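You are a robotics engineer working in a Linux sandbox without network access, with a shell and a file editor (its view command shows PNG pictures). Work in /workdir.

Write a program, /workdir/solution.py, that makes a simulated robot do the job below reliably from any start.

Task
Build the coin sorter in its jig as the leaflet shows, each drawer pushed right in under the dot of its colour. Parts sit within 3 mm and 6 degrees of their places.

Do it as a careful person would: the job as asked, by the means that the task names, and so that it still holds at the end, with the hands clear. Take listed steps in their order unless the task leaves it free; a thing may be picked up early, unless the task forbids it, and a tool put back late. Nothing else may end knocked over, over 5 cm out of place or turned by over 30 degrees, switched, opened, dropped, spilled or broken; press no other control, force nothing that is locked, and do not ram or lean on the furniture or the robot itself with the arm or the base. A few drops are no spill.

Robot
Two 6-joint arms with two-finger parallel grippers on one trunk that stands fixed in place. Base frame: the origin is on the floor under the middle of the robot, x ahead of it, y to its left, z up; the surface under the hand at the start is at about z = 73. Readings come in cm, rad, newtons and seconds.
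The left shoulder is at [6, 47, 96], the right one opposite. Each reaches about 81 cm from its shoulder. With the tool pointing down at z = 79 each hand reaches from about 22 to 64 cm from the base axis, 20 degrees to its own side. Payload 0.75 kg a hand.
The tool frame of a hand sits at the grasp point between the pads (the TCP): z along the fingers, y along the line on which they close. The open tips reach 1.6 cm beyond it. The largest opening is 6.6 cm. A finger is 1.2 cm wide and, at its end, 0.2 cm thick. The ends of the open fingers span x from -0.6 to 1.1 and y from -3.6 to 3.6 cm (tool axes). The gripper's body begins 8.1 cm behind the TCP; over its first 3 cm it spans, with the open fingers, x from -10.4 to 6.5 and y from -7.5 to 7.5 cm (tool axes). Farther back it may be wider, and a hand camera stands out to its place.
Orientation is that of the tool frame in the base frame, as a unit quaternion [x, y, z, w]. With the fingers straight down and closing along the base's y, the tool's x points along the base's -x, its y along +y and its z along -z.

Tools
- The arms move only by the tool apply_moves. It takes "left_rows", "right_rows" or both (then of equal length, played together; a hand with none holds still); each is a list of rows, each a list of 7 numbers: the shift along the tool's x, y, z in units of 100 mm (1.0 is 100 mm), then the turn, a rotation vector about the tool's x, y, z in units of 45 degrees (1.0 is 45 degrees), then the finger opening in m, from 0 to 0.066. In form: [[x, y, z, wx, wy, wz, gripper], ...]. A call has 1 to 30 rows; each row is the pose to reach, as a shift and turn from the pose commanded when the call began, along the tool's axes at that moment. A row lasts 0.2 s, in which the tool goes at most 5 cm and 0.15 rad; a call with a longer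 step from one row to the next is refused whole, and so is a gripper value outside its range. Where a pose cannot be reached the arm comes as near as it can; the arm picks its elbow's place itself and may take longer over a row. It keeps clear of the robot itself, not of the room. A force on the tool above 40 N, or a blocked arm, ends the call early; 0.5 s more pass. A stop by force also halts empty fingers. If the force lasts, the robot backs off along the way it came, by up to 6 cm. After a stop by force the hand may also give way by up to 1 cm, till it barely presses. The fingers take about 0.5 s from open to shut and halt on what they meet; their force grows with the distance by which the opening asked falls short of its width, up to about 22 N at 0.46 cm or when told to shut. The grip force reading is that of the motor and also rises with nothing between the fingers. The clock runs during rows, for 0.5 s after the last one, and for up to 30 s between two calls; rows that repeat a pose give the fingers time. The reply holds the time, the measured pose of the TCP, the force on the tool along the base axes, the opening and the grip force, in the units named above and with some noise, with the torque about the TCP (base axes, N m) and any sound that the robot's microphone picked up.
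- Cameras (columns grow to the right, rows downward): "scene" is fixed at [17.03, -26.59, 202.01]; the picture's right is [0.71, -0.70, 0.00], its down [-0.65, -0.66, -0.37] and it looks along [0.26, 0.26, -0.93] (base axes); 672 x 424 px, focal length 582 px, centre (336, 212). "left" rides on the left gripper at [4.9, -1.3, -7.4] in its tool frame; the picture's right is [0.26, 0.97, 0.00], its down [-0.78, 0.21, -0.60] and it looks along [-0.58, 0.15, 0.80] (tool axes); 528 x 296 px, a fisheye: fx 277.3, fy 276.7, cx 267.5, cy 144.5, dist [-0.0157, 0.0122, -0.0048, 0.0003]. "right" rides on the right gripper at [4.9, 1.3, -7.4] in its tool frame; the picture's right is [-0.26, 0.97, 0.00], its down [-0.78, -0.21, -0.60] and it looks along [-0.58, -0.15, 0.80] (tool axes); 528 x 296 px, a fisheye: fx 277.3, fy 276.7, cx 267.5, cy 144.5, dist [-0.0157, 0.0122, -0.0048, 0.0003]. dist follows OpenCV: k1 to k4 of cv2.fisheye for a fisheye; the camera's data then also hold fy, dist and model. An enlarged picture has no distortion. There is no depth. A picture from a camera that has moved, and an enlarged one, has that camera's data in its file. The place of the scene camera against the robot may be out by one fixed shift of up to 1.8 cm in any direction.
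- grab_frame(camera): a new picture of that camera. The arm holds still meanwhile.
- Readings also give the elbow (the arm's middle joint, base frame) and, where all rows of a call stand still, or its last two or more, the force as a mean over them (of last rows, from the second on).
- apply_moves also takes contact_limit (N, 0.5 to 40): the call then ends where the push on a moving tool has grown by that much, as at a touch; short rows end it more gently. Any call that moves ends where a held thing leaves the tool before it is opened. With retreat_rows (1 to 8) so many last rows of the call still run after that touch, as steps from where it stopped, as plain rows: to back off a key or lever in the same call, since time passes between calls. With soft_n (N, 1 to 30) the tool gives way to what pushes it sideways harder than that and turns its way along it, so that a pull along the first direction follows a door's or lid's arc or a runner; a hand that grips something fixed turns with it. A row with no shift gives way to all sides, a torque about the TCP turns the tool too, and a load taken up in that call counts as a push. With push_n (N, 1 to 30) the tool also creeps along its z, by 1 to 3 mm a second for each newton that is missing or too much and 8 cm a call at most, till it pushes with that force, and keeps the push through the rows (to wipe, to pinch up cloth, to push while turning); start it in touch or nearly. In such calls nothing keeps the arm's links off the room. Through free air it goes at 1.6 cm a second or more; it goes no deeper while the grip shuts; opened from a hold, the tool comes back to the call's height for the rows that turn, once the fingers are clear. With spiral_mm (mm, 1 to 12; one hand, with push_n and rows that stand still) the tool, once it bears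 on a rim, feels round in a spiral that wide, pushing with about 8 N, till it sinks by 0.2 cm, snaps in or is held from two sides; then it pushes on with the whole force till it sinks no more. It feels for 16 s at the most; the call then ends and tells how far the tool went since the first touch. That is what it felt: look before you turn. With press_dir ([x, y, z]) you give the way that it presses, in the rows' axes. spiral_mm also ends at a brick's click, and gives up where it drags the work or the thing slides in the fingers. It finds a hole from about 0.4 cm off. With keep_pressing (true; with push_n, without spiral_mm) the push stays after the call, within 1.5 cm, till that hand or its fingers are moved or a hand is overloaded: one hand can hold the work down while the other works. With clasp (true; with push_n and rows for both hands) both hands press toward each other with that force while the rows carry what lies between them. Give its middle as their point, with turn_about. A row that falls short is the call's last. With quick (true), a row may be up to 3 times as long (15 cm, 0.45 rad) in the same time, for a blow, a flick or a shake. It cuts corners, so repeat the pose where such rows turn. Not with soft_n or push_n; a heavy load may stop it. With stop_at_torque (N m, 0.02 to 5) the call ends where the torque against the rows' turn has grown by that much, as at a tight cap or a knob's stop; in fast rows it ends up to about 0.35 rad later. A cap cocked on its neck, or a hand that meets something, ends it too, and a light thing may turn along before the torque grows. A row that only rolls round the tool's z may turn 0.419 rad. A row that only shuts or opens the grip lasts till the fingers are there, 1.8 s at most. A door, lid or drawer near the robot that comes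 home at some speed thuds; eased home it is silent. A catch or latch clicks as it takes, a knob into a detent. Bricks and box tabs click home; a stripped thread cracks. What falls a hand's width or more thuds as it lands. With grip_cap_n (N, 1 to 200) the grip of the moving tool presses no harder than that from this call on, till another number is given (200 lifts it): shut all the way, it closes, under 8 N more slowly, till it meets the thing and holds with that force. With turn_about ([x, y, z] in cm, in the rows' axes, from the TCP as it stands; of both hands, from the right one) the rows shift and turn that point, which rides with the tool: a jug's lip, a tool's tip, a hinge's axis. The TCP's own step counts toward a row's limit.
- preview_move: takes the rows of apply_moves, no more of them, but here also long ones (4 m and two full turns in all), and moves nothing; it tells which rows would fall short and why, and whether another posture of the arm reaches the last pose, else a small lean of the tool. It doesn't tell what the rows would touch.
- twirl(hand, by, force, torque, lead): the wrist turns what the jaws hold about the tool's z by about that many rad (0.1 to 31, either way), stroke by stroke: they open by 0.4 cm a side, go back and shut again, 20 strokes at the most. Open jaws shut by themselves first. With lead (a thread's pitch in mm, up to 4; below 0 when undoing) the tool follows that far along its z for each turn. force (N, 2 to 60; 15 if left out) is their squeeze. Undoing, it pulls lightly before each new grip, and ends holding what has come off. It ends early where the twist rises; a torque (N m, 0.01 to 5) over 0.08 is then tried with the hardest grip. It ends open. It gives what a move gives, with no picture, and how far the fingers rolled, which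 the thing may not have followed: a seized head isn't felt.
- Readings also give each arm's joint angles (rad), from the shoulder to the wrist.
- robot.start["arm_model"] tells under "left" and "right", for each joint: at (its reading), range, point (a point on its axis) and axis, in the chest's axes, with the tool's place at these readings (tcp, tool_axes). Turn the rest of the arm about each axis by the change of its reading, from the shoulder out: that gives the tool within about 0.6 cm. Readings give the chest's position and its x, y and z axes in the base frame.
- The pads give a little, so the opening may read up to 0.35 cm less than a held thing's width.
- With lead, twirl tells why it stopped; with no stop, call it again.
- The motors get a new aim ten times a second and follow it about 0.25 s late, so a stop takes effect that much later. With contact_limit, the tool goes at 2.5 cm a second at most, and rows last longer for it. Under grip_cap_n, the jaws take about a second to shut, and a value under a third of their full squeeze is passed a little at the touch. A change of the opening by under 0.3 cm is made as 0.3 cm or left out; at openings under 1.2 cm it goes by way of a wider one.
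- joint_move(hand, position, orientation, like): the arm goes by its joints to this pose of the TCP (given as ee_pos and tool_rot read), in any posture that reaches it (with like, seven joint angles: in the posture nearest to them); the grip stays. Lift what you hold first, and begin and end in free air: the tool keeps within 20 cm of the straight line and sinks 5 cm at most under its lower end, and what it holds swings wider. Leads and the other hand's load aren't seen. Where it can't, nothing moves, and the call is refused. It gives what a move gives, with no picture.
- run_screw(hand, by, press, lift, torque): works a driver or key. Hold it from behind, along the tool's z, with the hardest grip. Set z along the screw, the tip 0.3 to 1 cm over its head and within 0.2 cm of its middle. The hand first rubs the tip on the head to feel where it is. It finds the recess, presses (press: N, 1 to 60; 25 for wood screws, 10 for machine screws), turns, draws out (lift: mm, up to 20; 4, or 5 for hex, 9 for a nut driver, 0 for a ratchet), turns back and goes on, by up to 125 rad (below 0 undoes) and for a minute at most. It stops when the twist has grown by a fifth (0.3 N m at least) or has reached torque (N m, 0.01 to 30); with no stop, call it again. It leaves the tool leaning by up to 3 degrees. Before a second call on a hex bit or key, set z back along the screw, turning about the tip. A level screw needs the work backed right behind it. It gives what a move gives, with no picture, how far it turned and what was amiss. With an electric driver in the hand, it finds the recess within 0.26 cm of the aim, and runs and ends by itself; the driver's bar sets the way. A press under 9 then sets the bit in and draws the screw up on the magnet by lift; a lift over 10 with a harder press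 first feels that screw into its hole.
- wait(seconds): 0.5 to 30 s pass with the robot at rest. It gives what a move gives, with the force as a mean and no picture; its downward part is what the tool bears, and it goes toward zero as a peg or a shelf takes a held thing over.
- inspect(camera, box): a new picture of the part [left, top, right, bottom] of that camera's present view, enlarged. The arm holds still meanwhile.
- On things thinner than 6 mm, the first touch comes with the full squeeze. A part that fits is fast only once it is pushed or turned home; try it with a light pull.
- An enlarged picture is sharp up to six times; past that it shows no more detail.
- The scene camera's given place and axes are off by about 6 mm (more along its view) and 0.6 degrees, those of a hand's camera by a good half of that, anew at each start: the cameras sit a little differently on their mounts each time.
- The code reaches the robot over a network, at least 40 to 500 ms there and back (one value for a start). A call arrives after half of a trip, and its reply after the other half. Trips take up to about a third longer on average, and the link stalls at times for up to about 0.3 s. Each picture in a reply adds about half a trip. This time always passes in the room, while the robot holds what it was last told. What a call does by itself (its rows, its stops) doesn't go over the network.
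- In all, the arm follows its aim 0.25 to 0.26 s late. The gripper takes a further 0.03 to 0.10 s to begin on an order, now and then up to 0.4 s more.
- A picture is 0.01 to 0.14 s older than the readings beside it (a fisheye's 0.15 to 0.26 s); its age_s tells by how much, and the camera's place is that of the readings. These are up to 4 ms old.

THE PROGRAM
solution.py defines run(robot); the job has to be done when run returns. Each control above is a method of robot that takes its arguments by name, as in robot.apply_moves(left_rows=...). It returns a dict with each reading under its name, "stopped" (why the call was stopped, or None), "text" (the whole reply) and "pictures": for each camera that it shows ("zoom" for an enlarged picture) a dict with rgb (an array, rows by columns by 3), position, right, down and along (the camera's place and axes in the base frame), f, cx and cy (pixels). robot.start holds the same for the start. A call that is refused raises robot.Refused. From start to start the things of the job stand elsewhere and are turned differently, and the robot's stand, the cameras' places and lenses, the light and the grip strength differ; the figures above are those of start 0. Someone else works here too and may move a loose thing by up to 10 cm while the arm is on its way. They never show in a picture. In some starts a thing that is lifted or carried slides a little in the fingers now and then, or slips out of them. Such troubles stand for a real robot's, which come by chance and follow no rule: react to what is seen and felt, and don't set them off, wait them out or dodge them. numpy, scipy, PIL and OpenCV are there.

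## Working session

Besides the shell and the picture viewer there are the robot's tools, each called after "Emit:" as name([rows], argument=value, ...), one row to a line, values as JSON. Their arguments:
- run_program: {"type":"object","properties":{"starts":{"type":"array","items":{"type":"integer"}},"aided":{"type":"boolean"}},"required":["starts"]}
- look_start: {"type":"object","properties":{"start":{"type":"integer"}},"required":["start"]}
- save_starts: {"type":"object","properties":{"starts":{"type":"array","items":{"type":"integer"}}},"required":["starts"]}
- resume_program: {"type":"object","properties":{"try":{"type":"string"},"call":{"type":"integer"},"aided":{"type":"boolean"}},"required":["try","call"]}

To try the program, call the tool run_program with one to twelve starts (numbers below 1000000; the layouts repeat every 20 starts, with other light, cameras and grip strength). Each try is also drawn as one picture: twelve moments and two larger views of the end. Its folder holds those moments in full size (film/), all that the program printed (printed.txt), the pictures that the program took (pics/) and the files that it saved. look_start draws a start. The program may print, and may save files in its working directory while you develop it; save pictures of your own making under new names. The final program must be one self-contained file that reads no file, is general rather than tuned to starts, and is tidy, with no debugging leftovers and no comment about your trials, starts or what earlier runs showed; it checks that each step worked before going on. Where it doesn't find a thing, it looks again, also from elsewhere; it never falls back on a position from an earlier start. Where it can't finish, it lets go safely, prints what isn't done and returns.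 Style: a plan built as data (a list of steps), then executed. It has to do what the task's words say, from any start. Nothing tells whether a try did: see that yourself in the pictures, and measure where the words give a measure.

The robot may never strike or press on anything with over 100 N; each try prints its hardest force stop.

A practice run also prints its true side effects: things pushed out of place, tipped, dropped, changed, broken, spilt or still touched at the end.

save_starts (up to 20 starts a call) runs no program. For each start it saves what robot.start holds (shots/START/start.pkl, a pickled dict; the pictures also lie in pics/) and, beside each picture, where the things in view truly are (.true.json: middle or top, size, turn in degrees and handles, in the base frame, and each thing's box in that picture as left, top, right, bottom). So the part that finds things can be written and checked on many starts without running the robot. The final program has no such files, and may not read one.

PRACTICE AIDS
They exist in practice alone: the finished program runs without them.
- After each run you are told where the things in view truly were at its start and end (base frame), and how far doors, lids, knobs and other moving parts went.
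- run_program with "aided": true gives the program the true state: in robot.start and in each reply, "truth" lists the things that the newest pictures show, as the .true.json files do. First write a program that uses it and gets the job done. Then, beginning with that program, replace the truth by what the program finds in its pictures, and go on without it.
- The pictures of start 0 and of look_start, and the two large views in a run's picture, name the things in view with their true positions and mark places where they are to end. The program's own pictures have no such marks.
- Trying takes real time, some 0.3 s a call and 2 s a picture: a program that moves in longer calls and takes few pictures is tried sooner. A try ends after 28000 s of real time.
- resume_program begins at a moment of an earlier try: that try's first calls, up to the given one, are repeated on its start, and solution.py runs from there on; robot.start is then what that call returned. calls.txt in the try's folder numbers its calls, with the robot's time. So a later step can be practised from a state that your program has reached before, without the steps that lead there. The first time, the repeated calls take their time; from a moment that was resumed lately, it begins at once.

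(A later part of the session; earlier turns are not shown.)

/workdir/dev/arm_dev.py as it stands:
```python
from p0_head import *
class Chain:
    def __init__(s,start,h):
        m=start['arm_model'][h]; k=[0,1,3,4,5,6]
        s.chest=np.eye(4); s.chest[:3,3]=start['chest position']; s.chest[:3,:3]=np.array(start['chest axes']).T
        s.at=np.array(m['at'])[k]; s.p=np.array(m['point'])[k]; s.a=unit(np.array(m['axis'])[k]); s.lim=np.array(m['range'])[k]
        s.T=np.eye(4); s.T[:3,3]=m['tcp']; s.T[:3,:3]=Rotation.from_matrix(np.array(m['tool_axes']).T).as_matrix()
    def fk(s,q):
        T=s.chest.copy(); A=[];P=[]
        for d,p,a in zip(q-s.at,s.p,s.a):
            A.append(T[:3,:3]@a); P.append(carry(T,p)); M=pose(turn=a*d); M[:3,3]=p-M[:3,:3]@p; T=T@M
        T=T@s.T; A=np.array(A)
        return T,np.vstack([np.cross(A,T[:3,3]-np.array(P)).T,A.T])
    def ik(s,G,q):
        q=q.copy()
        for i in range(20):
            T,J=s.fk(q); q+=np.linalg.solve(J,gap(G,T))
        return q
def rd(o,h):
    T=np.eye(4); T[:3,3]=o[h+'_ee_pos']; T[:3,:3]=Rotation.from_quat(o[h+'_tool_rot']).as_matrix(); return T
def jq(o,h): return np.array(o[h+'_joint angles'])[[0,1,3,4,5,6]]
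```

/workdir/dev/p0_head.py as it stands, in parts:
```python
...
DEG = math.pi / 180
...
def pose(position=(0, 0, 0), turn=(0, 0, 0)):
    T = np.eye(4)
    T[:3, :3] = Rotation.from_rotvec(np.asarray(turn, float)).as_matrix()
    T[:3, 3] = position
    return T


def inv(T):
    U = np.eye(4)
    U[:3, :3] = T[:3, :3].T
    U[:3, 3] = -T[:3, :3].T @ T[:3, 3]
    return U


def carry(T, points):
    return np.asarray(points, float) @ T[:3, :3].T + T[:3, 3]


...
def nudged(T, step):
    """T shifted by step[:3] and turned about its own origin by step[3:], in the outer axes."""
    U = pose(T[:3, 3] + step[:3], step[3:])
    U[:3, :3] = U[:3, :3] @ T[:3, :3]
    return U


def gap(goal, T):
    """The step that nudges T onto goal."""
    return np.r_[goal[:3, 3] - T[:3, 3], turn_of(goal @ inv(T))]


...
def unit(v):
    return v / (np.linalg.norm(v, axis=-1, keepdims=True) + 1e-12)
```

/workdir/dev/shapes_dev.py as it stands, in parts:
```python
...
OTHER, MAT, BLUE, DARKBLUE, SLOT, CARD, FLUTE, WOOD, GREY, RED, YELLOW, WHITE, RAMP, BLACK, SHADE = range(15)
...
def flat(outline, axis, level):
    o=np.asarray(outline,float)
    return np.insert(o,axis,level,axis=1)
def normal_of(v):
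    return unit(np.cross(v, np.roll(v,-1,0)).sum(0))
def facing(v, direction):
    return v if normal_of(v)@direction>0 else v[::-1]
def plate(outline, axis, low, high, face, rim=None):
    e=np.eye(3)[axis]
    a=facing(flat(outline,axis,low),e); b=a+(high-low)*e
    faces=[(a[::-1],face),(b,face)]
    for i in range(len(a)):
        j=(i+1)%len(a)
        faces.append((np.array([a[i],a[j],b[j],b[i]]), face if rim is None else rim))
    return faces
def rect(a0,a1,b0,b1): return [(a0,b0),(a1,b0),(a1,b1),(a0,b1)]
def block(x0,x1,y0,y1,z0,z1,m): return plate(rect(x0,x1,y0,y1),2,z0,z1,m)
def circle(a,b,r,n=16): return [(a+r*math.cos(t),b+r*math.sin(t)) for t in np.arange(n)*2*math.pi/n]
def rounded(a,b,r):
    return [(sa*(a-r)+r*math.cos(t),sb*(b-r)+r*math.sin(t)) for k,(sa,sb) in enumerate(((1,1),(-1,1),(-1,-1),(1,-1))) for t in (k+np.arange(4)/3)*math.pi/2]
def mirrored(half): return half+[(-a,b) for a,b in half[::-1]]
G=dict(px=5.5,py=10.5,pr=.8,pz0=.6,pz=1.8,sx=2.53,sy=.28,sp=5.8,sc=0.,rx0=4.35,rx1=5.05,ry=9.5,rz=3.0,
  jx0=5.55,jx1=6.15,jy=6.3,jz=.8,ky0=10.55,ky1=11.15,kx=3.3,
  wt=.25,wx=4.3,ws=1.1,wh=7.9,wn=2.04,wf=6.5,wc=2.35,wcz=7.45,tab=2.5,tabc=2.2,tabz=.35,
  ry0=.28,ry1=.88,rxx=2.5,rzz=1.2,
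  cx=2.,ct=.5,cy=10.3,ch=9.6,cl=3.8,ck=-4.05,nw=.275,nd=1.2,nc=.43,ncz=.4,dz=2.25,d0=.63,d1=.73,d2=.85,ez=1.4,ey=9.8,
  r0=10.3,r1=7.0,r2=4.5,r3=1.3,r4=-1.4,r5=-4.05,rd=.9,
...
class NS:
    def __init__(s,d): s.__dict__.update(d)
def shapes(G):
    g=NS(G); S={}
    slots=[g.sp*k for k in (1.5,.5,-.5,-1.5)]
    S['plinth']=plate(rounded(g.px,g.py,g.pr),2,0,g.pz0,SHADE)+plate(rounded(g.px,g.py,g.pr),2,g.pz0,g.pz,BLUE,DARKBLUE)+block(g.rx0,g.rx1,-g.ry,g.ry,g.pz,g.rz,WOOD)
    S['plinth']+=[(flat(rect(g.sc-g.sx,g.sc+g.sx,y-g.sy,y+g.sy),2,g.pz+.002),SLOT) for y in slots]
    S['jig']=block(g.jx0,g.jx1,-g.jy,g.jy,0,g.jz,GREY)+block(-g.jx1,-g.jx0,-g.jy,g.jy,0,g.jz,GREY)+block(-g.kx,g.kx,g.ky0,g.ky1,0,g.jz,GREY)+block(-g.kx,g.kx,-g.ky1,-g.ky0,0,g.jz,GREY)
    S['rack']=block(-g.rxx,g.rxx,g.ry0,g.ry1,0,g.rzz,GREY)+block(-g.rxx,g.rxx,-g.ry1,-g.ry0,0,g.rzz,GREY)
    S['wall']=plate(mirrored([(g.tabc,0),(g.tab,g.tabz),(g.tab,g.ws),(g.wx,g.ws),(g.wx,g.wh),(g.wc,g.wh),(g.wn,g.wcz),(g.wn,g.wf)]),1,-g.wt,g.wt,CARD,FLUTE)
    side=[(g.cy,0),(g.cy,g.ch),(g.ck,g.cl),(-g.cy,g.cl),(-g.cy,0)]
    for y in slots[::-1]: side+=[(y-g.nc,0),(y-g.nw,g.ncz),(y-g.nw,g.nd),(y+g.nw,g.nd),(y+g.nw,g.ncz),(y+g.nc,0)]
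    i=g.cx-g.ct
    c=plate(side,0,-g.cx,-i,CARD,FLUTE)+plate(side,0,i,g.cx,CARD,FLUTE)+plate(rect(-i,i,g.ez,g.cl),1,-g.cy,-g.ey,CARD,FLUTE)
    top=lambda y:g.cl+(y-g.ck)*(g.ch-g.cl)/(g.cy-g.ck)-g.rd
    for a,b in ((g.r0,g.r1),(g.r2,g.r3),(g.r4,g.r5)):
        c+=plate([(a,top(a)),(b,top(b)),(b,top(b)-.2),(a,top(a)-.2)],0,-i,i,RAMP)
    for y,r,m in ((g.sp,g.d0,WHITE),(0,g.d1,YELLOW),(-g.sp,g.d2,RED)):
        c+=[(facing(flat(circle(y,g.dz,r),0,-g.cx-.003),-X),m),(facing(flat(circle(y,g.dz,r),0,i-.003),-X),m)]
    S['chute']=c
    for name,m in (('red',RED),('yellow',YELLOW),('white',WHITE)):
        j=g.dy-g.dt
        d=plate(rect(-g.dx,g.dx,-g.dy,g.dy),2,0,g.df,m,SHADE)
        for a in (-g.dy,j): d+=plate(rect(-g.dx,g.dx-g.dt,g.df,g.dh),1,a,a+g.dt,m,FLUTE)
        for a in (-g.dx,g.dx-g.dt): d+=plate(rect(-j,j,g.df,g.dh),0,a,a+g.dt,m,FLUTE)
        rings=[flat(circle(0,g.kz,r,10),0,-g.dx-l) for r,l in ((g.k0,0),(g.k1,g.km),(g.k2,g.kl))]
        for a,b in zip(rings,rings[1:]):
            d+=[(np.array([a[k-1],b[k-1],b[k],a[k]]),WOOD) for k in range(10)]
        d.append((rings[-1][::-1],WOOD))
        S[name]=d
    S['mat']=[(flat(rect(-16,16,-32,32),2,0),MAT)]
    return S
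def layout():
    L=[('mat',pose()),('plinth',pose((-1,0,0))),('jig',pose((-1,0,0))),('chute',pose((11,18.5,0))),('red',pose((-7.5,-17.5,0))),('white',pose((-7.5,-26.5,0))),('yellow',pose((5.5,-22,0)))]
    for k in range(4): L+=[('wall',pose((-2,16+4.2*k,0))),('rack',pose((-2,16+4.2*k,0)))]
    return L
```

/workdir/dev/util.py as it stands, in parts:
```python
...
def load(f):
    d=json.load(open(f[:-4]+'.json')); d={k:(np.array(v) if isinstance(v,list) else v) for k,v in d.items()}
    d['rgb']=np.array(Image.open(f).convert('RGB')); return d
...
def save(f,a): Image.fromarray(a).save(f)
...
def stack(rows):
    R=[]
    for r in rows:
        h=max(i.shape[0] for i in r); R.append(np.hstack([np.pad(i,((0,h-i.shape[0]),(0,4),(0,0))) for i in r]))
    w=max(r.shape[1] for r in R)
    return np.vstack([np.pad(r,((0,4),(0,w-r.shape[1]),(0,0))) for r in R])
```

View /workdir/pics/a.png

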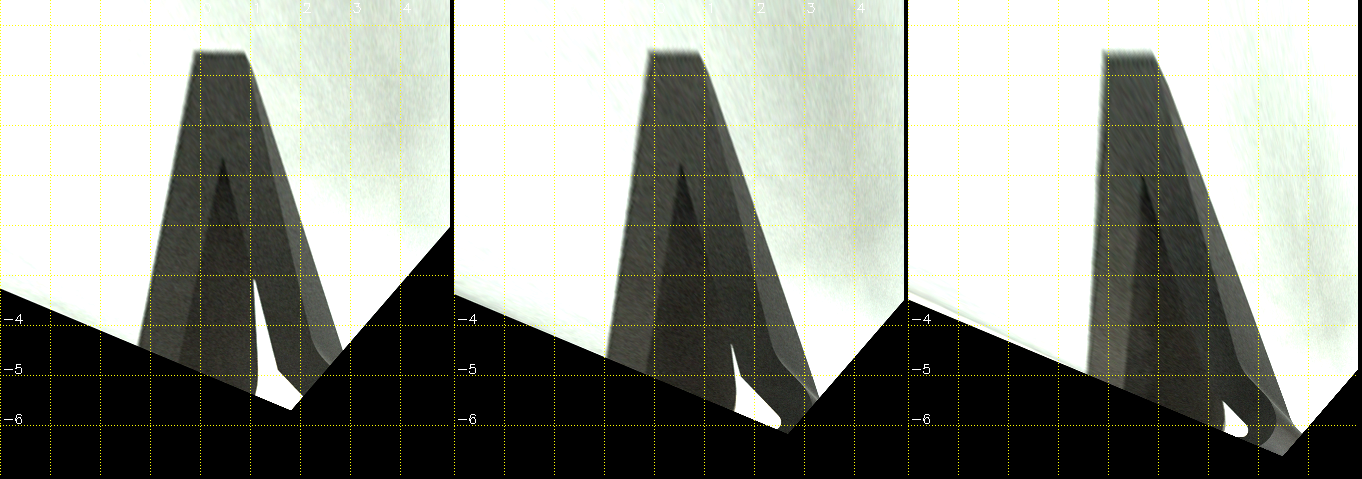

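```bash
cd /workdir/dev; cat > p2_vision.py <<'E'

# ---------------------------------------------------------------- pictures

class Shape:
    """A rigid thing as flat faces, with points along its edges and the faces that meet there."""

    def __init__(self, *solids):
        self.faces, self.material, points, tangents, sides = [], [], [], [], []
        for solid in solids:
            first = len(self.faces)
            owner = {}
            for corners, material in solid:
                for a, b in zip(corners, np.roll(corners, -1, 0)):
                    owner[tuple(a.round(4)), tuple(b.round(4))] = len(self.faces)
                self.faces.append(corners)
                self.material.append(material)
            for face, corners in enumerate(self.faces[first:], first):
                for a, b in zip(corners, np.roll(corners, -1, 0)):
                    count = math.ceil(np.linalg.norm(b - a) / 0.16)
                    points.append(a + np.outer((np.arange(count) + 0.5) / count, b - a))
                    tangents += [unit(b - a)] * count
                    sides += [(face, owner.get((tuple(b.round(4)), tuple(a.round(4))), -1))] * count
        self.points, self.tangents, self.sides = np.vstack(points), np.array(tangents), np.array(sides)
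        self.normals = np.array([normal_of(corners) for corners in self.faces])
        self.anchors = np.array([corners[0] for corners in self.faces])
        self.corners = np.vstack(self.faces)
        self.starts = np.cumsum([0] + [len(corners) for corners in self.faces])

    def turned_to(self, eye):
        return ((eye - self.anchors) * self.normals).sum(1) > 1e-3


class Body:
    """A shape at a pose in the mat's frame."""

    def __init__(self, name, shape, T):
        self.name, self.shape, self.T = name, shape, T


def in_front(corners, near=0.4):
    kept = []
    for a, b in zip(corners, np.roll(corners, -1, 0)):
        if a[2] >= near:
            kept.append(a)
        if (a[2] >= near) != (b[2] >= near):
            kept.append(a + (b - a) * (near - a[2]) / (b[2] - a[2]))
    return np.array(kept)


def sample(image, uv):
    uv = (uv - 0.5).astype(np.float32)
    return cv2.remap(image, uv[..., 0], uv[..., 1], cv2.INTER_LINEAR, borderMode=cv2.BORDER_REPLICATE)


class View:
    """An undistorted picture and its camera's pose in the mat's frame."""

    def __init__(self, picture, T, gains):
        self.rgb = np.asarray(picture["rgb"], np.float32)
        self.f, self.centre = picture["f"], np.array([picture["cx"], picture["cy"]])
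        self.size = np.array(self.rgb.shape[1::-1])
        self.T = T
        self.set_gains(gains)

    def set_gains(self, gains):
        self.gains = gains
        self.even = cv2.GaussianBlur(self.rgb * np.float32(gains), (0, 0), 0.7)
        r, g, b = cv2.split(cv2.GaussianBlur(self.even, (0, 0), 0.8))
        total = r + g + b + 3
        self.traits = ((r - b) / total, (2 * g - r - b) / total, np.log(total / sum(MAT_RGB)))
        self.likes = {}

    def like(self, material):
        """For each pixel, how much it looks like the material, from 0 to 1."""
        if material not in self.likes:
            far = sum((np.maximum(np.maximum(low - trait, trait - high), 0) / soft) ** 2
                      for trait, (low, high), soft in zip(self.traits, LOOKS[material], (0.025, 0.025, 0.15)))
            self.likes[material] = np.exp(-0.5 * far)
        return self.likes[material]

    def balance(self, bodies, loosely=False):
        """Sets the colour gains so that the mat has its usual colour."""
        mat = self.render(bodies)[1] == MAT
        if not loosely:
            mat &= (self.traits[1] > 0.07) & (abs(self.traits[0] + 0.06) < 0.07)
        if mat.sum() > 1500:
            colour = np.median(self.rgb[mat], 0)
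            lit = np.percentile(self.rgb[mat].sum(1), 70) / colour.sum()
            self.set_gains(np.array(MAT_RGB) / (colour * lit))

    def project(self, points):
        local = carry(inv(self.T), points)
        depth = np.maximum(local[..., 2], 1e-3)
        return local[..., :2] / depth[..., None] * self.f + self.centre, depth

    def inside(self, uv, margin):
        return ((uv > margin) & (uv < self.size - margin)).all(-1)

    def ray(self, uv):
        local = (np.asarray(uv, float) - self.centre) / self.f
        return np.concatenate([local, np.ones_like(local[..., :1])], -1) @ self.T[:3, :3].T

    def render(self, bodies):
        """Nearness (1 / depth), material and body number of what each pixel should show."""
        width, height = self.size
        nearness = np.zeros((height, width), np.float32)
        material = np.zeros((height, width), np.uint8)
        number = np.full((height, width), -1, np.int8)
        xs, ys = (np.float32((np.arange(n) + 0.5 - c) / self.f) for n, c in zip(self.size, self.centre))
        for index, body in enumerate(bodies):
            shape, M = body.shape, inv(self.T) @ body.T
            corners, normals = carry(M, shape.corners), shape.normals @ M[:3, :3].T
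            for face in np.flatnonzero(shape.turned_to(inv(M)[:3, 3])):
                ring = corners[shape.starts[face]:shape.starts[face + 1]]
                a, b, c = np.float32(normals[face] / (normals[face] @ ring[0]))
                if ring[:, 2].min() < 0.4:
                    ring = in_front(ring)
                    if len(ring) < 3:
                        continue
                uv = ring[:, :2] / ring[:, 2:] * self.f + self.centre - 0.5
                x0, y0 = np.maximum(uv.min(0), 0).astype(int)
                x1, y1 = np.minimum(uv.max(0) + 2, self.size).astype(int)
                if x1 <= x0 or y1 <= y0:
                    continue
                mask = np.zeros((y1 - y0, x1 - x0), np.uint8)
                cv2.fillPoly(mask, [((uv - (x0, y0)) * 8).round().astype(np.int32)], 1, shift=3)
                here = np.minimum(a * xs[x0:x1] + b * ys[y0:y1, None] + c, 1 / ring[:, 2].min())
                mask = (mask > 0) & (here > nearness[y0:y1, x0:x1])
                nearness[y0:y1, x0:x1][mask] = here[mask]
                material[y0:y1, x0:x1][mask] = shape.material[face]
                number[y0:y1, x0:x1][mask] = index
        return nearness, material, number

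    def across(self, points, tangents):
        """Pixels of the points, and the unit vectors across their edges."""
        uv, depth = self.project(points)
        along = unit(self.project(points + 0.01 * tangents)[0] - uv)
        return uv, along[:, ::-1] * (1, -1), depth

    def edges(self, bodies, index, maps):
        """The visible points of a body's edges that part two unlike materials."""
        nearness, material, number = maps
        shape, T = bodies[index].shape, bodies[index].T
        front = np.append(shape.turned_to(carry(inv(T), self.T[:3, 3])), False)
        own, twin = shape.sides.T
        picked = np.flatnonzero(front[own] & (~front[twin] | (own < twin)))
        points, tangents = carry(T, shape.points[picked]), shape.tangents[picked] @ T[:3, :3].T
        uv, normal, depth = self.across(points, tangents)
        ok = self.inside(uv, 6) & (depth > 1)
        picked, points, uv, normal, depth = picked[ok], points[ok], uv[ok], normal[ok], depth[ok]
        (iu, iv), (ou, ov), (cu, cv) = ((uv + k * normal).astype(int).T for k in (2.5, -2.5, -1))
        inner, outer = material[iv, iu], material[ov, ou]
        ok = (number[iv, iu] == index) & (FAMILY[inner] != FAMILY[outer])
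        ok &= nearness[cv, cu] * (depth - 0.1 - 6 * depth / self.f) < 1
        cell = (uv // 5).astype(int) @ (1, 1000) + 10 ** 6 * own[picked]
        keep = np.flatnonzero(ok)[np.unique(cell[ok], return_index=True)[1]]
        return Marks(self, points[keep], uv[keep], normal[keep], inner[keep], outer[keep], picked[keep])

    def grid(self, maps):
        """The points of the mat's grid lines that are in plain sight."""
        clear = cv2.erode(np.uint8((maps[1] == MAT) & (self.like(MAT) > 0.3)), np.ones((9, 9), np.uint8))
        uv, normal, depth = self.across(GRID[:, :3], GRID[:, 3:])
        ok = np.flatnonzero(self.inside(uv, 8) & (depth > 1) & (depth < self.f / 9))
        ok = ok[clear[uv[ok, 1].astype(int), uv[ok, 0].astype(int)] > 0]
        ok = ok[np.unique((uv[ok] // 9).astype(int) @ (1, 1000), return_index=True)[1]]
        return Marks(self, GRID[ok, :3], uv[ok], normal[ok], None, None, ok)


class Marks:
    """Points of the model in one view, and how well the picture fits each at offsets across it."""

    def __init__(self, view, points, uv, normal, inner, outer, index):
        self.view, self.points, self.uv, self.normal = view, points, uv, normal
        self.inner, self.outer, self.index = inner, outer, index

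    def profile(self, image, reach, which=slice(None)):
        uv, normal = self.uv[which], self.normal[which]
        line = uv[:, None] + np.arange(-reach, reach + 1)[:, None] * normal[:, None]
        along = normal[:, None, ::-1] * (1, -1)
        return np.mean([sample(image, line + k * along) for k in (-2, 0, 2)], 0)

    def search(self, reach):
        """Sets fit (per point and offset) and offset (the same, refined below a pixel)."""
        steps = np.arange(-reach, reach + 1)
        self.fit = np.zeros((len(self.uv), len(steps)))
        self.offset = self.fit + steps
        if not len(self.uv):
            return self
        colour = self.profile(self.view.even, reach + 4)
        at = lambda a, k: a[:, 4 + k:a.shape[1] - 4 + k]
        if self.inner is None:
            light = np.log(colour.sum(2) + 10)
            low, peak, high = (at(light, k) - (at(light, k - 3) + at(light, k + 3)) / 2 for k in (-1, 0, 1))
            ridge = at(light, 0) - np.maximum(at(light, -4), at(light, 4))
            self.fit = 0.7 * np.clip(ridge / 0.04, 0, 1) ** 2
        else:
            for materials, sign in ((self.inner, 1), (self.outer, -1)):
                for material in np.unique(materials):
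                    which = materials == material
                    like = self.profile(self.view.like(material), reach + 4, which)
                    step = at(like, 3) + at(like, 4) - at(like, -3) - at(like, -4)
                    self.fit[which] += sign * step / 4
            self.fit = np.clip(self.fit * 1.2, 0, 1) ** 2
            contrast = unit(at(colour, 3) - at(colour, -3))
            low, peak, high = (((at(colour, k + 1) - at(colour, k - 1)) * contrast).sum(2) for k in (-1, 0, 1))
            self.fit *= np.clip(peak / 6, 0, 1)
        self.fit *= (peak >= low) & (peak > high)
        self.offset += np.clip(0.5 * (low - high) / np.minimum(low - 2 * peak + high, -1e-6), -0.5, 0.5)
        return self

    def shifts(self, T):
        """How far each point moves across its edge when T carries it, and the rates per nudge of T."""
        view = self.view
        points = carry(T, self.points)
        uv, depth = view.project(points)
        slope = np.c_[self.normal * view.f, -((uv - view.centre) * self.normal).sum(1)] / depth[:, None]
        slope = slope @ view.T[:3, :3].T
        return ((uv - self.uv) * self.normal).sum(1), slope, points

    def support(self, T=np.eye(4), within=1.5):
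        """The number of points that the picture confirms."""
        near = abs(self.offset - self.shifts(T)[0][:, None]) < within
        return int(((self.fit * near).max(1, initial=0) > 0.15).sum())


def settle(marks, T, prior, stiffness, reach):
    """The pose, near prior, at which the marks (taken at pose T) best meet their edges."""
    back, spread, information = inv(T), reach / 2, stiffness
    while True:
        information, pull = stiffness.copy(), stiffness @ gap(prior, T)
        for m in marks:
            shift, slope, points = m.shifts(T @ back)
            miss = m.offset - shift[:, None]
            weight = m.fit * np.exp(-0.5 * (miss / spread) ** 2)
            total = weight.sum(1)
            miss = (weight * miss).sum(1) / (total + 1e-9)
            weight = np.minimum(total, 1) / max(1.0, spread / 3) ** 2
            rates = np.c_[slope, np.cross(points - T[:3, 3], slope)]
            information += rates.T @ (rates * weight[:, None])
            pull += rates.T @ (weight * miss)
        T = nudged(T, np.linalg.solve(information, pull))
        if spread <= max(0.8, reach / 12):
            return T, information
        spread *= 0.8


def stiffness_of(shift, turn, axes=np.eye(3)):
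    """The weight of a guess that is good to so many cm and degrees along the given axes."""
    both = np.kron(np.eye(2), axes)
    return both @ np.diag(1 / np.r_[np.ones(3) * shift, np.ones(3) * turn * DEG] ** 2) @ both.T


class Fit:
    """A fitted pose: how many edge points confirm it, what share that is, and how sure it is."""

    def __init__(self, marks, moved, information):
        self.count = sum(m.support(moved) for m in marks)
        self.share = self.count / max(1, sum(len(m.uv) for m in marks))
        self.information = information
        self.doubt = np.sqrt(np.diag(np.linalg.inv(information)))

    def __repr__(self):
        return f"{self.count} points, {self.share:.0%}"


def fit_camera(view, bodies, landmarks, shift, turn, reaches):
    """Moves the view's camera till the landmarks and the grid lie where the picture shows them.

    bodies() gives all that is in sight, with what rides on the camera placed anew."""
    prior = view.T
    for reach in reaches:
        scene = bodies()
        maps = view.render(scene)
        marks = [view.edges(scene, k, maps).search(reach) for k, body in enumerate(scene) if body in landmarks]
        lines = [view.grid(maps).search(reach)] if reach <= 8 else []
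        stiffness = stiffness_of(shift, turn)
        T, information = settle(marks + lines, view.T, view.T @ inv(prior) @ view.T, stiffness, reach)
        fit = Fit(marks, T @ inv(view.T), information)
        fit.grid = Fit(lines, T @ inv(view.T), information)
        view.T = view.T @ inv(T) @ view.T
    return fit


def fit_body(views, bodies, parts, stiffness, reaches):
    """Moves the parts as one, about the first, till the views show them where they are."""
    prior = parts[0].T
    for reach in reaches:
        marks = []
        for view in views:
            maps = view.render(bodies)
            marks += [view.edges(bodies, bodies.index(part), maps).search(reach) for part in parts]
        T, information = settle(marks, parts[0].T, prior, stiffness, reach)
        moved = T @ inv(parts[0].T)
        for part in parts:
            part.T = moved @ part.T
    return Fit(marks, moved, information)

E
python3 - <<'E'
s=open('shapes_dev.py').read()
a=s.index('def shapes(G)')
s=s[:a]+'''
MAT_RGB=(75,100,92)
LOOKS={OTHER:((-.03,.05),(-.03,.04),(0,1.5)), MAT:((-.10,-.03),(.10,.19),(-.9,.4)), BLUE:((-.42,-.2),(-.17,-.04),(-.1,1)),
 DARKBLUE:((-.5,-.13),(-.2,0),(-1.6,-.45)), SLOT:((-.5,.25),(-.25,.1),(-4,-.6)), CARD:((.1,.25),(-.02,.07),(-1.3,.8)), FLUTE:((.05,.25),(-.02,.08),(-1.6,.9)),
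 WOOD:((.07,.25),(-.02,.07),(-.5,1.2)), GREY:((-.04,.03),(-.04,.03),(-1.2,.8)), RED:((.25,.8),(-.8,-.2),(-2,.6)), YELLOW:((.29,.6),(.03,.25),(-1.2,.8)),
 WHITE:((-.02,.06),(-.03,.04),(-.6,1.2)), RAMP:((-.03,.05),(-.03,.03),(.2,1.3)), BLACK:((-.08,.08),(-.06,.06),(-3,-.75)), SHADE:((.03,.3),(-.05,.08),(-3,0))}
FAMILY=np.arange(15); FAMILY[[FLUTE,WOOD,SHADE]]=CARD; FAMILY[[WHITE,RAMP,GREY]]=OTHER
GRID=np.array([(x,y,0,0,1,0) for x in range(-15,16,2) for y in np.arange(-30.8,31,.4) if abs(y%2-1)>.3]+[(x,y,0,1,0,0) for y in range(-31,32,2) for x in np.arange(-14.8,15,.4) if abs(x%2-1)>.3],float)
G.update(fz=1.45,fx0=-.05,fx1=.91,ft=.15,az=-4.,ax0=-1.7,ax1=1.9,ay0=.7,ay1=2.3,bx=2.0,bz=-5.3,br=1.2,by0=.85,by1=2.6)
def loft(rings,m):
    f=[(rings[0][::-1],m),(rings[-1],m)]
    for a,b in zip(rings,rings[1:]): f+=[(np.array([a[k-1],a[k],b[k],b[k-1]]),m) for k in range(len(a))]
    mid=np.vstack(rings).mean(0)
    return f if normal_of(f[1][0])@(rings[-1].mean(0)-mid)>0 else [(v[::-1],m) for v,m in f]
def solids(G):
    g=NS(G); S={}
    slots=[g.sp*k for k in (1.5,.5,-.5,-1.5)]
    S['plinth']=[plate(rounded(g.px,g.py,g.pr),2,0,g.pz0,SHADE),plate(rounded(g.px,g.py,g.pr),2,g.pz0,g.pz,BLUE,DARKBLUE),block(g.rx0,g.rx1,-g.ry,g.ry,g.pz,g.rz,WOOD)]
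    S['plinth']+=[[(flat(rect(g.sc-g.sx,g.sc+g.sx,y-g.sy,y+g.sy),2,g.pz+.002),SLOT)] for y in slots]
    S['jig']=[block(g.jx0,g.jx1,-g.jy,g.jy,0,g.jz,GREY),block(-g.jx1,-g.jx0,-g.jy,g.jy,0,g.jz,GREY),block(-g.kx,g.kx,g.ky0,g.ky1,0,g.jz,GREY),block(-g.kx,g.kx,-g.ky1,-g.ky0,0,g.jz,GREY)]
    S['rack']=[block(-g.rxx,g.rxx,g.ry0,g.ry1,0,g.rzz,GREY),block(-g.rxx,g.rxx,-g.ry1,-g.ry0,0,g.rzz,GREY)]
    S['wall']=[plate(mirrored([(g.tabc,0),(g.tab,g.tabz),(g.tab,g.ws),(g.wx,g.ws),(g.wx,g.wh),(g.wc,g.wh),(g.wn,g.wcz),(g.wn,g.wf)]),1,-g.wt,g.wt,CARD,FLUTE)]
    side=[(g.cy,0),(g.cy,g.ch),(g.ck,g.cl),(-g.cy,g.cl),(-g.cy,0)]
    for y in slots[::-1]: side+=[(y-g.nc,0),(y-g.nw,g.ncz),(y-g.nw,g.nd),(y+g.nw,g.nd),(y+g.nw,g.ncz),(y+g.nc,0)]
    i=g.cx-g.ct
    c=[plate(side,0,-g.cx,-i,CARD,FLUTE),plate(side,0,i,g.cx,CARD,FLUTE),plate(rect(-i,i,g.ez,g.cl),1,-g.cy,-g.ey,CARD,FLUTE)]
    top=lambda y:g.cl+(y-g.ck)*(g.ch-g.cl)/(g.cy-g.ck)-g.rd
    for a,b in ((g.r0,g.r1),(g.r2,g.r3),(g.r4,g.r5)):
        c.append(plate([(a,top(a)),(b,top(b)),(b,top(b)-.2),(a,top(a)-.2)],0,-i,i,RAMP,RAMP))
    for y,r,m in ((g.sp,g.d0,WHITE),(0,g.d1,YELLOW),(-g.sp,g.d2,RED)):
        for x in (-g.cx-.003,i-.003): c.append([(facing(flat(circle(y,g.dz,r),0,x),-X),m)])
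        for x in (g.cx+.003,-i+.003): c.append([(facing(flat(circle(y,g.dz,r),0,x),X),m)])
    S['chute']=c
    for name,m in (('red',RED),('yellow',YELLOW),('white',WHITE)):
        j=g.dy-g.dt
        d=[plate(rect(-g.dx,g.dx,-g.dy,g.dy),2,0,g.df,m,SHADE)]
        for a in (-g.dy,j): d.append(plate(rect(-g.dx,g.dx-g.dt,g.df,g.dh),1,a,a+g.dt,m,FLUTE))
        for a in (-g.dx,g.dx-g.dt): d.append(plate(rect(-j,j,g.df,g.dh),0,a,a+g.dt,m,FLUTE))
        d.append(loft([flat(circle(0,g.kz,r,10),0,-g.dx-l) for r,l in ((g.k0,0),(g.k1,g.km),(g.k2,g.kl))],WOOD))
        S[name]=d
    S['mat']=[[(flat(rect(-16,16,-32,32),2,0),MAT)]]
    for sg in (1,-1):
        rings=[flat(rect(x0,x1,sg*y0,sg*y1),2,z) for z,x0,x1,y0,y1 in ((g.fz,g.fx0,g.fx1,0,g.ft),(g.az,g.ax0,g.ax1,g.ay0,g.ay1),(-8,-2.7,2,1.,2.6))]
        S['finger%d'%sg]=[loft(rings,BLACK),plate(circle(g.bx,g.bz,g.br,12),1,*sorted((sg*g.by0,sg*g.by1)),BLACK)]
    return S
'''+s[s.index('def layout'):]
open('shapes_dev.py','w').write(s)
E
cat > vdev.py <<'E'
from shapes_dev import *
from util import load,save,stack,pickle,glob,plane
exec(open('/workdir/dev/p2_vision.py').read())
np.set_printoptions(suppress=True,linewidth=200,precision=3)
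def camT(c,org=(0,0,0)):
    R=np.array([c['right'],c['down'],c['along']]).T
    U,_,V=np.linalg.svd(R); T=np.eye(4); T[:3,:3]=U@V; T[:3,3]=c['position']-np.array(org); return T
MOUNT={}
for h,sg in (('left',1),('right',-1)):
    MOUNT[h]=camT(dict(position=np.array([4.9,-1.3*sg,-7.4]),right=[.2576*sg,.9663,0],down=[-.7769,.2068*sg,-.5947],along=[-.5746,.1537*sg,.8039]))
def draw(view,bodies,which=None,reach=3):
    im=np.clip(view.even*1.2,0,255).astype(np.uint8); maps=view.render(bodies)
    ms=[view.edges(bodies,k,maps).search(reach) for k,b in enumerate(bodies) if which is None or b in which]+[view.grid(maps).search(reach)]
    for m in ms:
        ok=((m.fit*(abs(m.offset)<1.5)).max(1,initial=0)>.15)
        for (u,v),o in zip(m.uv,ok): cv2.circle(im,(int((u-.5)*8),int((v-.5)*8)),8,(0,255,0) if o else (255,0,255),-1,cv2.LINE_AA,3)
    return im
def fingers(S,H,w): return [Body('finger',S['finger%d'%sg],H@pose((0,sg*w/2,0))) for sg in (1,-1)]
E
cat > t7.py <<'E'
from vdev import *
from arm_dev import *
import time
S={k:Shape(*v) for k,v in solids(G).items()}
B=[Body(n,S[n],T) for n,T in layout()]
s,L=pickle.load(open('../runs/004_start0/log.pkl','rb'))
out=[];keep=[]; gains={'left':np.ones(3),'right':np.ones(3)}
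for t,o in L:
    if t[0]=='move': last=o
    if t[0]=='zoom' and t[1]!='scene':
        h=t[1]; c=o['pictures']['zoom']; T0=camT(c,(54,0,75)); t0=time.time()
        v=View(c,T0,gains[h]); bodies=lambda:B+fingers(S,v.T@inv(MOUNT[h]),6.6)
        v.balance(bodies(),loosely=gains[h][0]==1); v.balance(bodies()); gains[h]=v.gains
        f=fit_camera(v,bodies,B,1.5,4,(60,30,14,7,4))
        g=gap(v.T,T0); g[3:]/=DEG
        print(h,f,f.grid,g,v.gains,round(time.time()-t0,2))
        out.append(draw(v,bodies())); keep.append((h,c,v.T,v.gains,last,f.grid.share))
pickle.dump(keep,open('hand4.pkl','wb'))
save('../pics/a.png',stack([out[i:i+4] for i in (0,4,8,12)]))
E
python3 t7.py
```

```text
left 880 points, 82% 346 points, 99% [-0.146 -0.485 -0.218 -0.684 -1.09   1.695] [1.234 1.154 1.202] 1.51
left 746 points, 81% 232 points, 99% [-0.289 -0.371 -0.304 -0.707 -1.325  1.519] [1.324 1.253 1.304] 1.33
left 95 points, 20% 23 points, 45% [-2.44   0.537  0.471 -3.832 -1.335  0.33 ] [1.138 1.076 1.106] 0.98
left 366 points, 78% 100 points, 100% [-0.233 -0.336 -0.301 -0.537 -1.267  1.586] [1.58  1.475 1.566] 0.89
left 1114 points, 86% 371 points, 98% [-0.197 -0.391 -0.198 -1.146 -1.136  1.434] [1.085 1.009 1.036] 1.36
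left 524 points, 80% 218 points, 100% [-0.135 -0.539 -0.282 -0.62  -1.045  1.407] [1.397 1.301 1.344] 1.4
left 401 points, 79% 75 points, 100% [-0.112 -0.511 -0.253 -0.762 -1.021  1.365] [1.395 1.336 1.385] 0.92
left 891 points, 79% 435 points, 98% [-0.283 -0.265 -0.346 -1.31  -0.645  1.428] [1.096 1.015 1.044] 1.28
right 716 points, 81% 401 points, 98% [-0.125  0.475 -0.206 -0.263 -1.894  1.247] [1.095 1.01  1.04 ] 1.14
right 468 points, 86% 155 points, 97% [-0.197  0.615 -0.049 -0.972 -2.814  1.088] [1.142 1.066 1.089] 0.98
right 314 points, 80% 97 points, 98% [-0.363  0.761  0.264 -1.041 -3.082  0.883] [1.025 0.961 0.992] 1.14
right 941 points, 87% 278 points, 83% [-0.162  0.531 -0.029 -1.387 -2.551  1.828] [1.039 0.97  0.992] 1.42
right 703 points, 72% 269 points, 100% [-0.226  0.14  -0.199 -0.471 -2.123  2.47 ] [1.158 1.092 1.113] 1.64
right 806 points, 77% 254 points, 85% [-0.46   0.421  0.134  0.056 -1.007  3.751] [1.096 1.015 1.044] 1.3
right 687 points, 73% 136 points, 91% [ 0.051  0.321  0.099 -1.564 -1.985  2.517] [1.132 1.068 1.093] 1.28
right 481 points, 87% 260 points, 100% [-0.229  0.14  -0.231 -0.817 -2.117  2.107] [1.288 1.183 1.239] 0.98
```

View /workdir/pics/a.png

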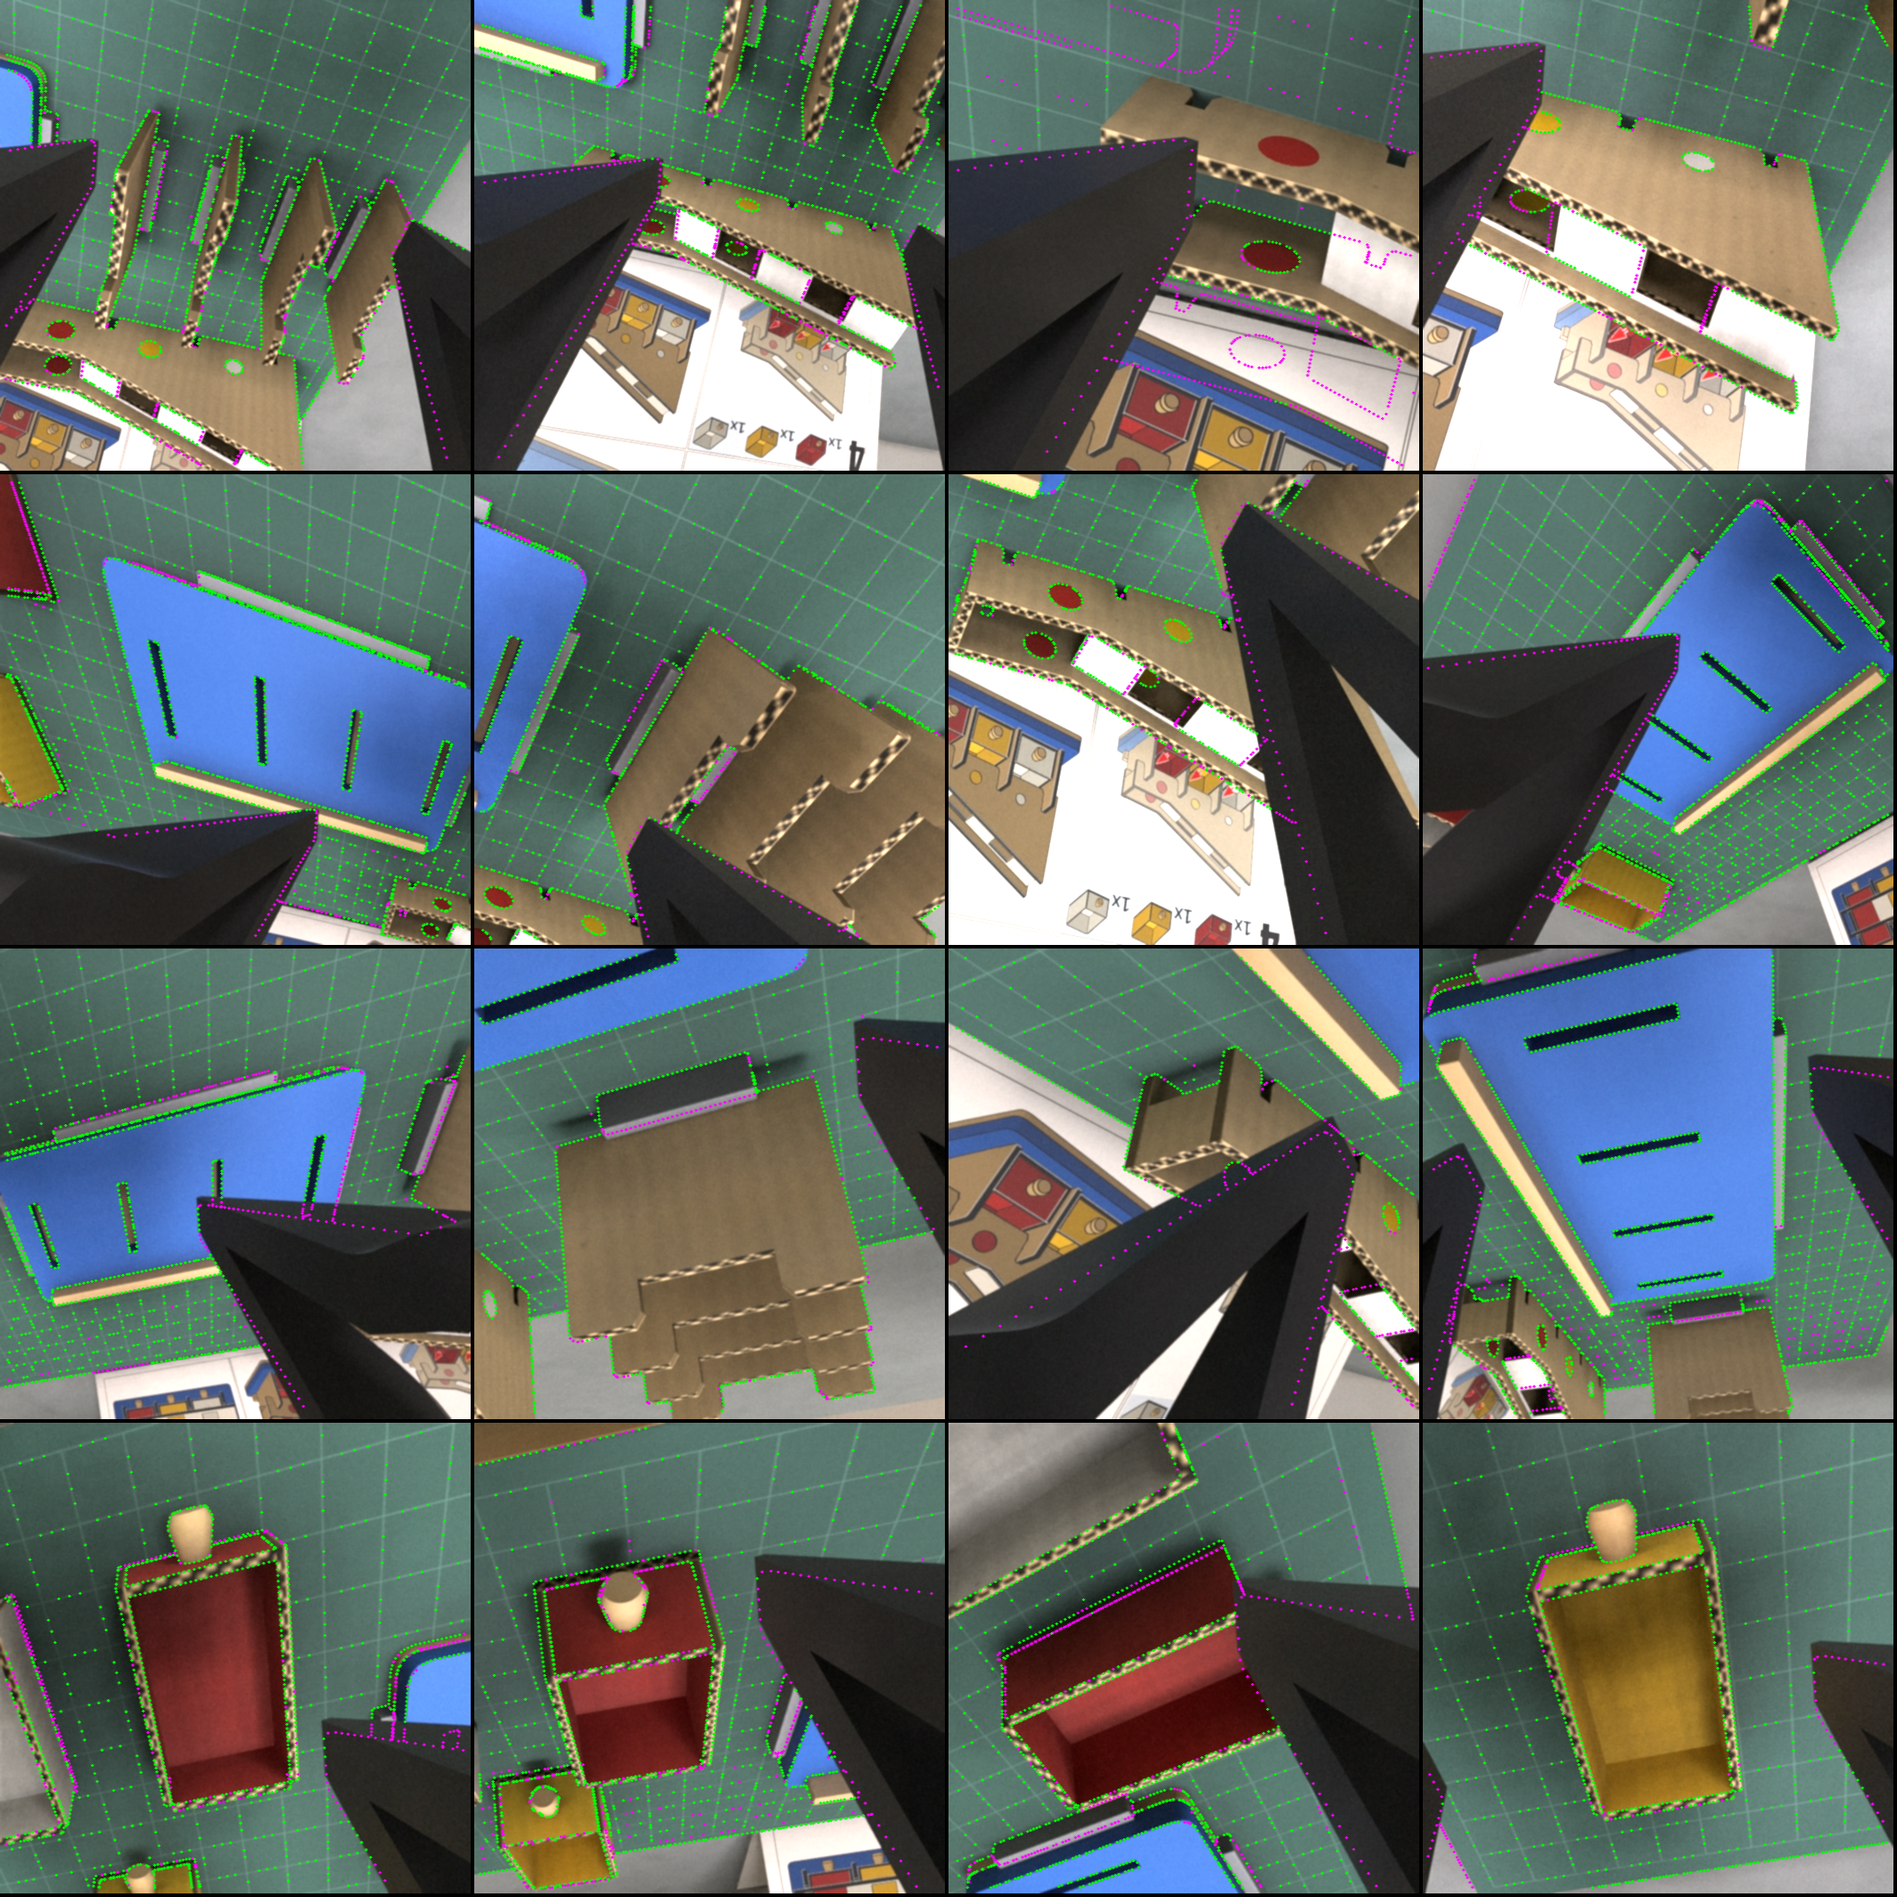

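```bash
cd /workdir/dev; cat > pfit.py <<'E'
from vdev import *
def topo(sh):
    A=[];B=[];Tt=[]
    for f,c in enumerate(sh.faces):
        n=len(c)
        for k in range(n):
            cnt=math.ceil(np.linalg.norm(c[(k+1)%n]-c[k])/.16)
            A+=[sh.starts[f]+k]*cnt;B+=[sh.starts[f]+(k+1)%n]*cnt;Tt+=list((np.arange(cnt)+.5)/cnt)
    return np.array(A),np.array(B),np.array(Tt)[:,None]
def corners(G): return {k:np.vstack([c for s in v for c,m in s]) for k,v in solids(G).items()}
def pfit(G,views,scene,keys,reaches,names,prior=.3):
    """views: list of View; scene(S,G,i) -> list of (name,T)"""
    G0=dict(G)
    for reach in reaches:
        S={k:Shape(*v) for k,v in solids(G).items()}; tp={k:topo(s) for k,s in S.items()}
        C0=corners(G); Cs=[corners({**G,k:G[k]+1e-3}) for k in keys]
        Js=[];offs=[];fits=[]
        for i,v in enumerate(views):
            lay=scene(G,i); lays=[scene({**G,k:G[k]+1e-3},i) for k in keys]
            B=[Body(n,S[n],T) for n,T in lay]; maps=v.render(B)
            for j,b in enumerate(B):
                if b.name not in names: continue
                m=v.edges(B,j,maps).search(reach)
                if not len(m.uv): continue
                a,bb,t=(x[m.index] for x in tp[b.name]); _,slope,P=m.shifts(np.eye(4))
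                Js.append(np.stack([((carry(l[j][1],C[b.name][a]*(1-t)+C[b.name][bb]*t)-P)*slope).sum(1)/1e-3 for C,l in zip(Cs,lays)],1)); offs.append(m.offset); fits.append(m.fit)
        J=np.vstack(Js);off=np.vstack(offs);fit=np.vstack(fits); x=np.zeros(len(keys)); sp=reach/2; d0=np.array([G[k]-G0[k] for k in keys])
        while 1:
            miss=off-(J@x)[:,None]; w=fit*np.exp(-.5*(miss/sp)**2); tot=w.sum(1); miss=(w*miss).sum(1)/(tot+1e-9); w=np.minimum(tot,1)
            H=J.T@(J*w[:,None])+np.eye(len(keys))/prior**2; x+=np.linalg.solve(H,J.T@(w*miss)-(x+d0)/prior**2)
            if sp<.8: break
            sp*=.85
        for k,d in zip(keys,x): G[k]+=d
        print(reach,len(w),w.mean().round(3),np.sqrt((w*miss**2).sum()/w.sum()).round(3))
    sd=np.sqrt(np.diag(np.linalg.inv(H)))
    print(', '.join(f'{k}={G[k]:.3f}'+('?' if s>.02 else '') for k,s in zip(keys,sd)))
E
cat > t8.py <<'E'
from pfit import *
S={k:Shape(*v) for k,v in solids(G).items()}
B=[Body(n,S[n],T) for n,T in layout()]
views=[];hand=[]
for f,c in pickle.load(open('cams.pkl','rb')).items():
    v=View(c,camT(c),np.ones(3)); v.balance(B,True); v.balance(B); views.append(v); hand.append(None)
for h,c,T,g,o,sh in pickle.load(open('hand4.pkl','rb')):
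    if sh<.7: continue
    v=View(c,T,g); f=fit_camera(v,lambda:B+fingers(S,v.T@inv(MOUNT[h]),6.6),[],.1,.3,(3,3))
    if f.grid.count>130: views.append(v); hand.append(h)
G.update(z0=0,plx=-1,ply=0,wlx=-2,wly=16,chx=11,chy=18.5,drx=-7.5,dry=0)
def scene(G,i):
    g=NS(G); z=g.z0
    L=[('mat',pose()),('plinth',pose((g.plx,g.ply,z))),('jig',pose((-1,0,z))),('chute',pose((g.chx,g.chy,z))),('red',pose((g.drx,g.dry-17.5,z))),('white',pose((g.drx,g.dry-26.5,z))),('yellow',pose((g.drx+13,g.dry-22,z)))]
    for k in range(4): L+=[('wall',pose((g.wlx,g.wly+4.2*k,z))),('rack',pose((-2,16+4.2*k,z)))]
    if hand[i]: L+=[('finger%d'%s,views[i].T@inv(MOUNT[hand[i]])@pose((0,s*3.3,0))) for s in (1,-1)]
    return L
keys=[k for k in G if k not in 'fz fx0 fx1 ft az ax0 ax1 ay0 ay1 bx bz br by0 by1 tab tabc tabz'.split()]
pfit(G,views,scene,keys,(12,6,3,3),[k for k in S if 'fing' not in k and k!='mat'])
print(len(views))
G1=dict(G)
# fingers
s,L=pickle.load(open('../runs/005_start0/log.pkl','rb'))
Z_=[o['pictures']['zoom'] for t,o in L if t[0]=='zoom'][:4]; W=[6.6,4.51,2.5,.6]
views=[View(c,MOUNT['left']@np.eye(4),np.array([1.1,1.01,1.04])) for c in Z_]
s,L=pickle.load(open('../runs/003_start0/log.pkl','rb'))
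views+=[View(o['pictures']['zoom'],MOUNT['left'],np.array([1.1,1.01,1.04])) for t,o in L if t[0]=='zoom']; W+=[6.6]*3
G.update(my=.05,mrx=0,mrz=0)
def scene(G,i): return [('finger%d'%s,pose(turn=(G['mrx']*.03,0,G['mrz']*.03))@pose((0,G['my']+s*W[i]/2,0))) for s in (1,-1)]
pfit(G,views,scene,'my mrx mrz fz fx0 fx1 ft ax0 ax1 ay0 ay1 bx bz br by0 by1'.split(),(30,20,12,6,3,3),['finger1','finger-1'])
S={k:Shape(*v) for k,v in solids(G).items()}
save('../pics/a.png',stack([[draw(v,[Body(n,S[n],T) for n,T in scene(G,i)])[180:] for i,v in list(enumerate(views))[k:k+3]] for k in (0,3)]))
pickle.dump(G,open('G.pkl','wb'))
E
python3 t8.py
```

```text
12 24551 0.648 0.319
6 24188 0.662 0.294
3 24196 0.676 0.319
3 24155 0.676 0.318
px=5.491, py=10.498, pr=0.606, pz0=0.674, pz=1.773, sx=2.529, sy=0.279, sp=5.799, sc=-0.002, rx0=4.366, rx1=5.081, ry=9.480, rz=3.000, jx0=5.555, jx1=6.123, jy=6.292, jz=1.028, ky0=10.572, ky1=11.156, kx=3.268, wt=0.250, wx=4.292, ws=1.100, wh=7.891, wn=2.047, wf=6.500, wc=2.246, wcz=7.495?, ry0=0.285, ry1=0.856, rxx=2.489, rzz=1.387, cx=1.997, ct=0.497, cy=10.302, ch=9.546, cl=3.803, ck=-4.085?, nw=0.289?, nd=0.100, nc=0.473, ncz=0.405?, dz=2.170, d0=0.615, d1=0.710, d2=0.826, ez=1.383, ey=9.785, r0=10.300?, r1=7.187, r2=4.581, r3=1.542, r4=-1.313, r5=-4.160, rd=0.855, dx=4.001, dy=2.553, dh=3.593, dt=0.307, df=0.319, kz=1.999, k0=0.504, k1=0.713, k2=0.565, kl=1.306, km=0.955, z0=0.007, plx=-0.985, ply=0.030, wlx=-1.976, wly=16.031, chx=11.024, chy=18.539, drx=-7.480, dry=0.033
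26
30 923 0.673 0.214
20 970 0.701 0.26
12 982 0.699 0.247
6 977 0.697 0.242
3 977 0.705 0.261
3 976 0.706 0.261
my=0.047, mrx=-0.145?, mrz=0.125, fz=1.479, fx0=-0.100, fx1=0.899, ft=0.172, ax0=-2.140, ax1=1.916, ay0=0.552, ay1=2.602?, bx=1.919?, bz=-5.110, br=0.846, by0=0.778, by1=2.597
```

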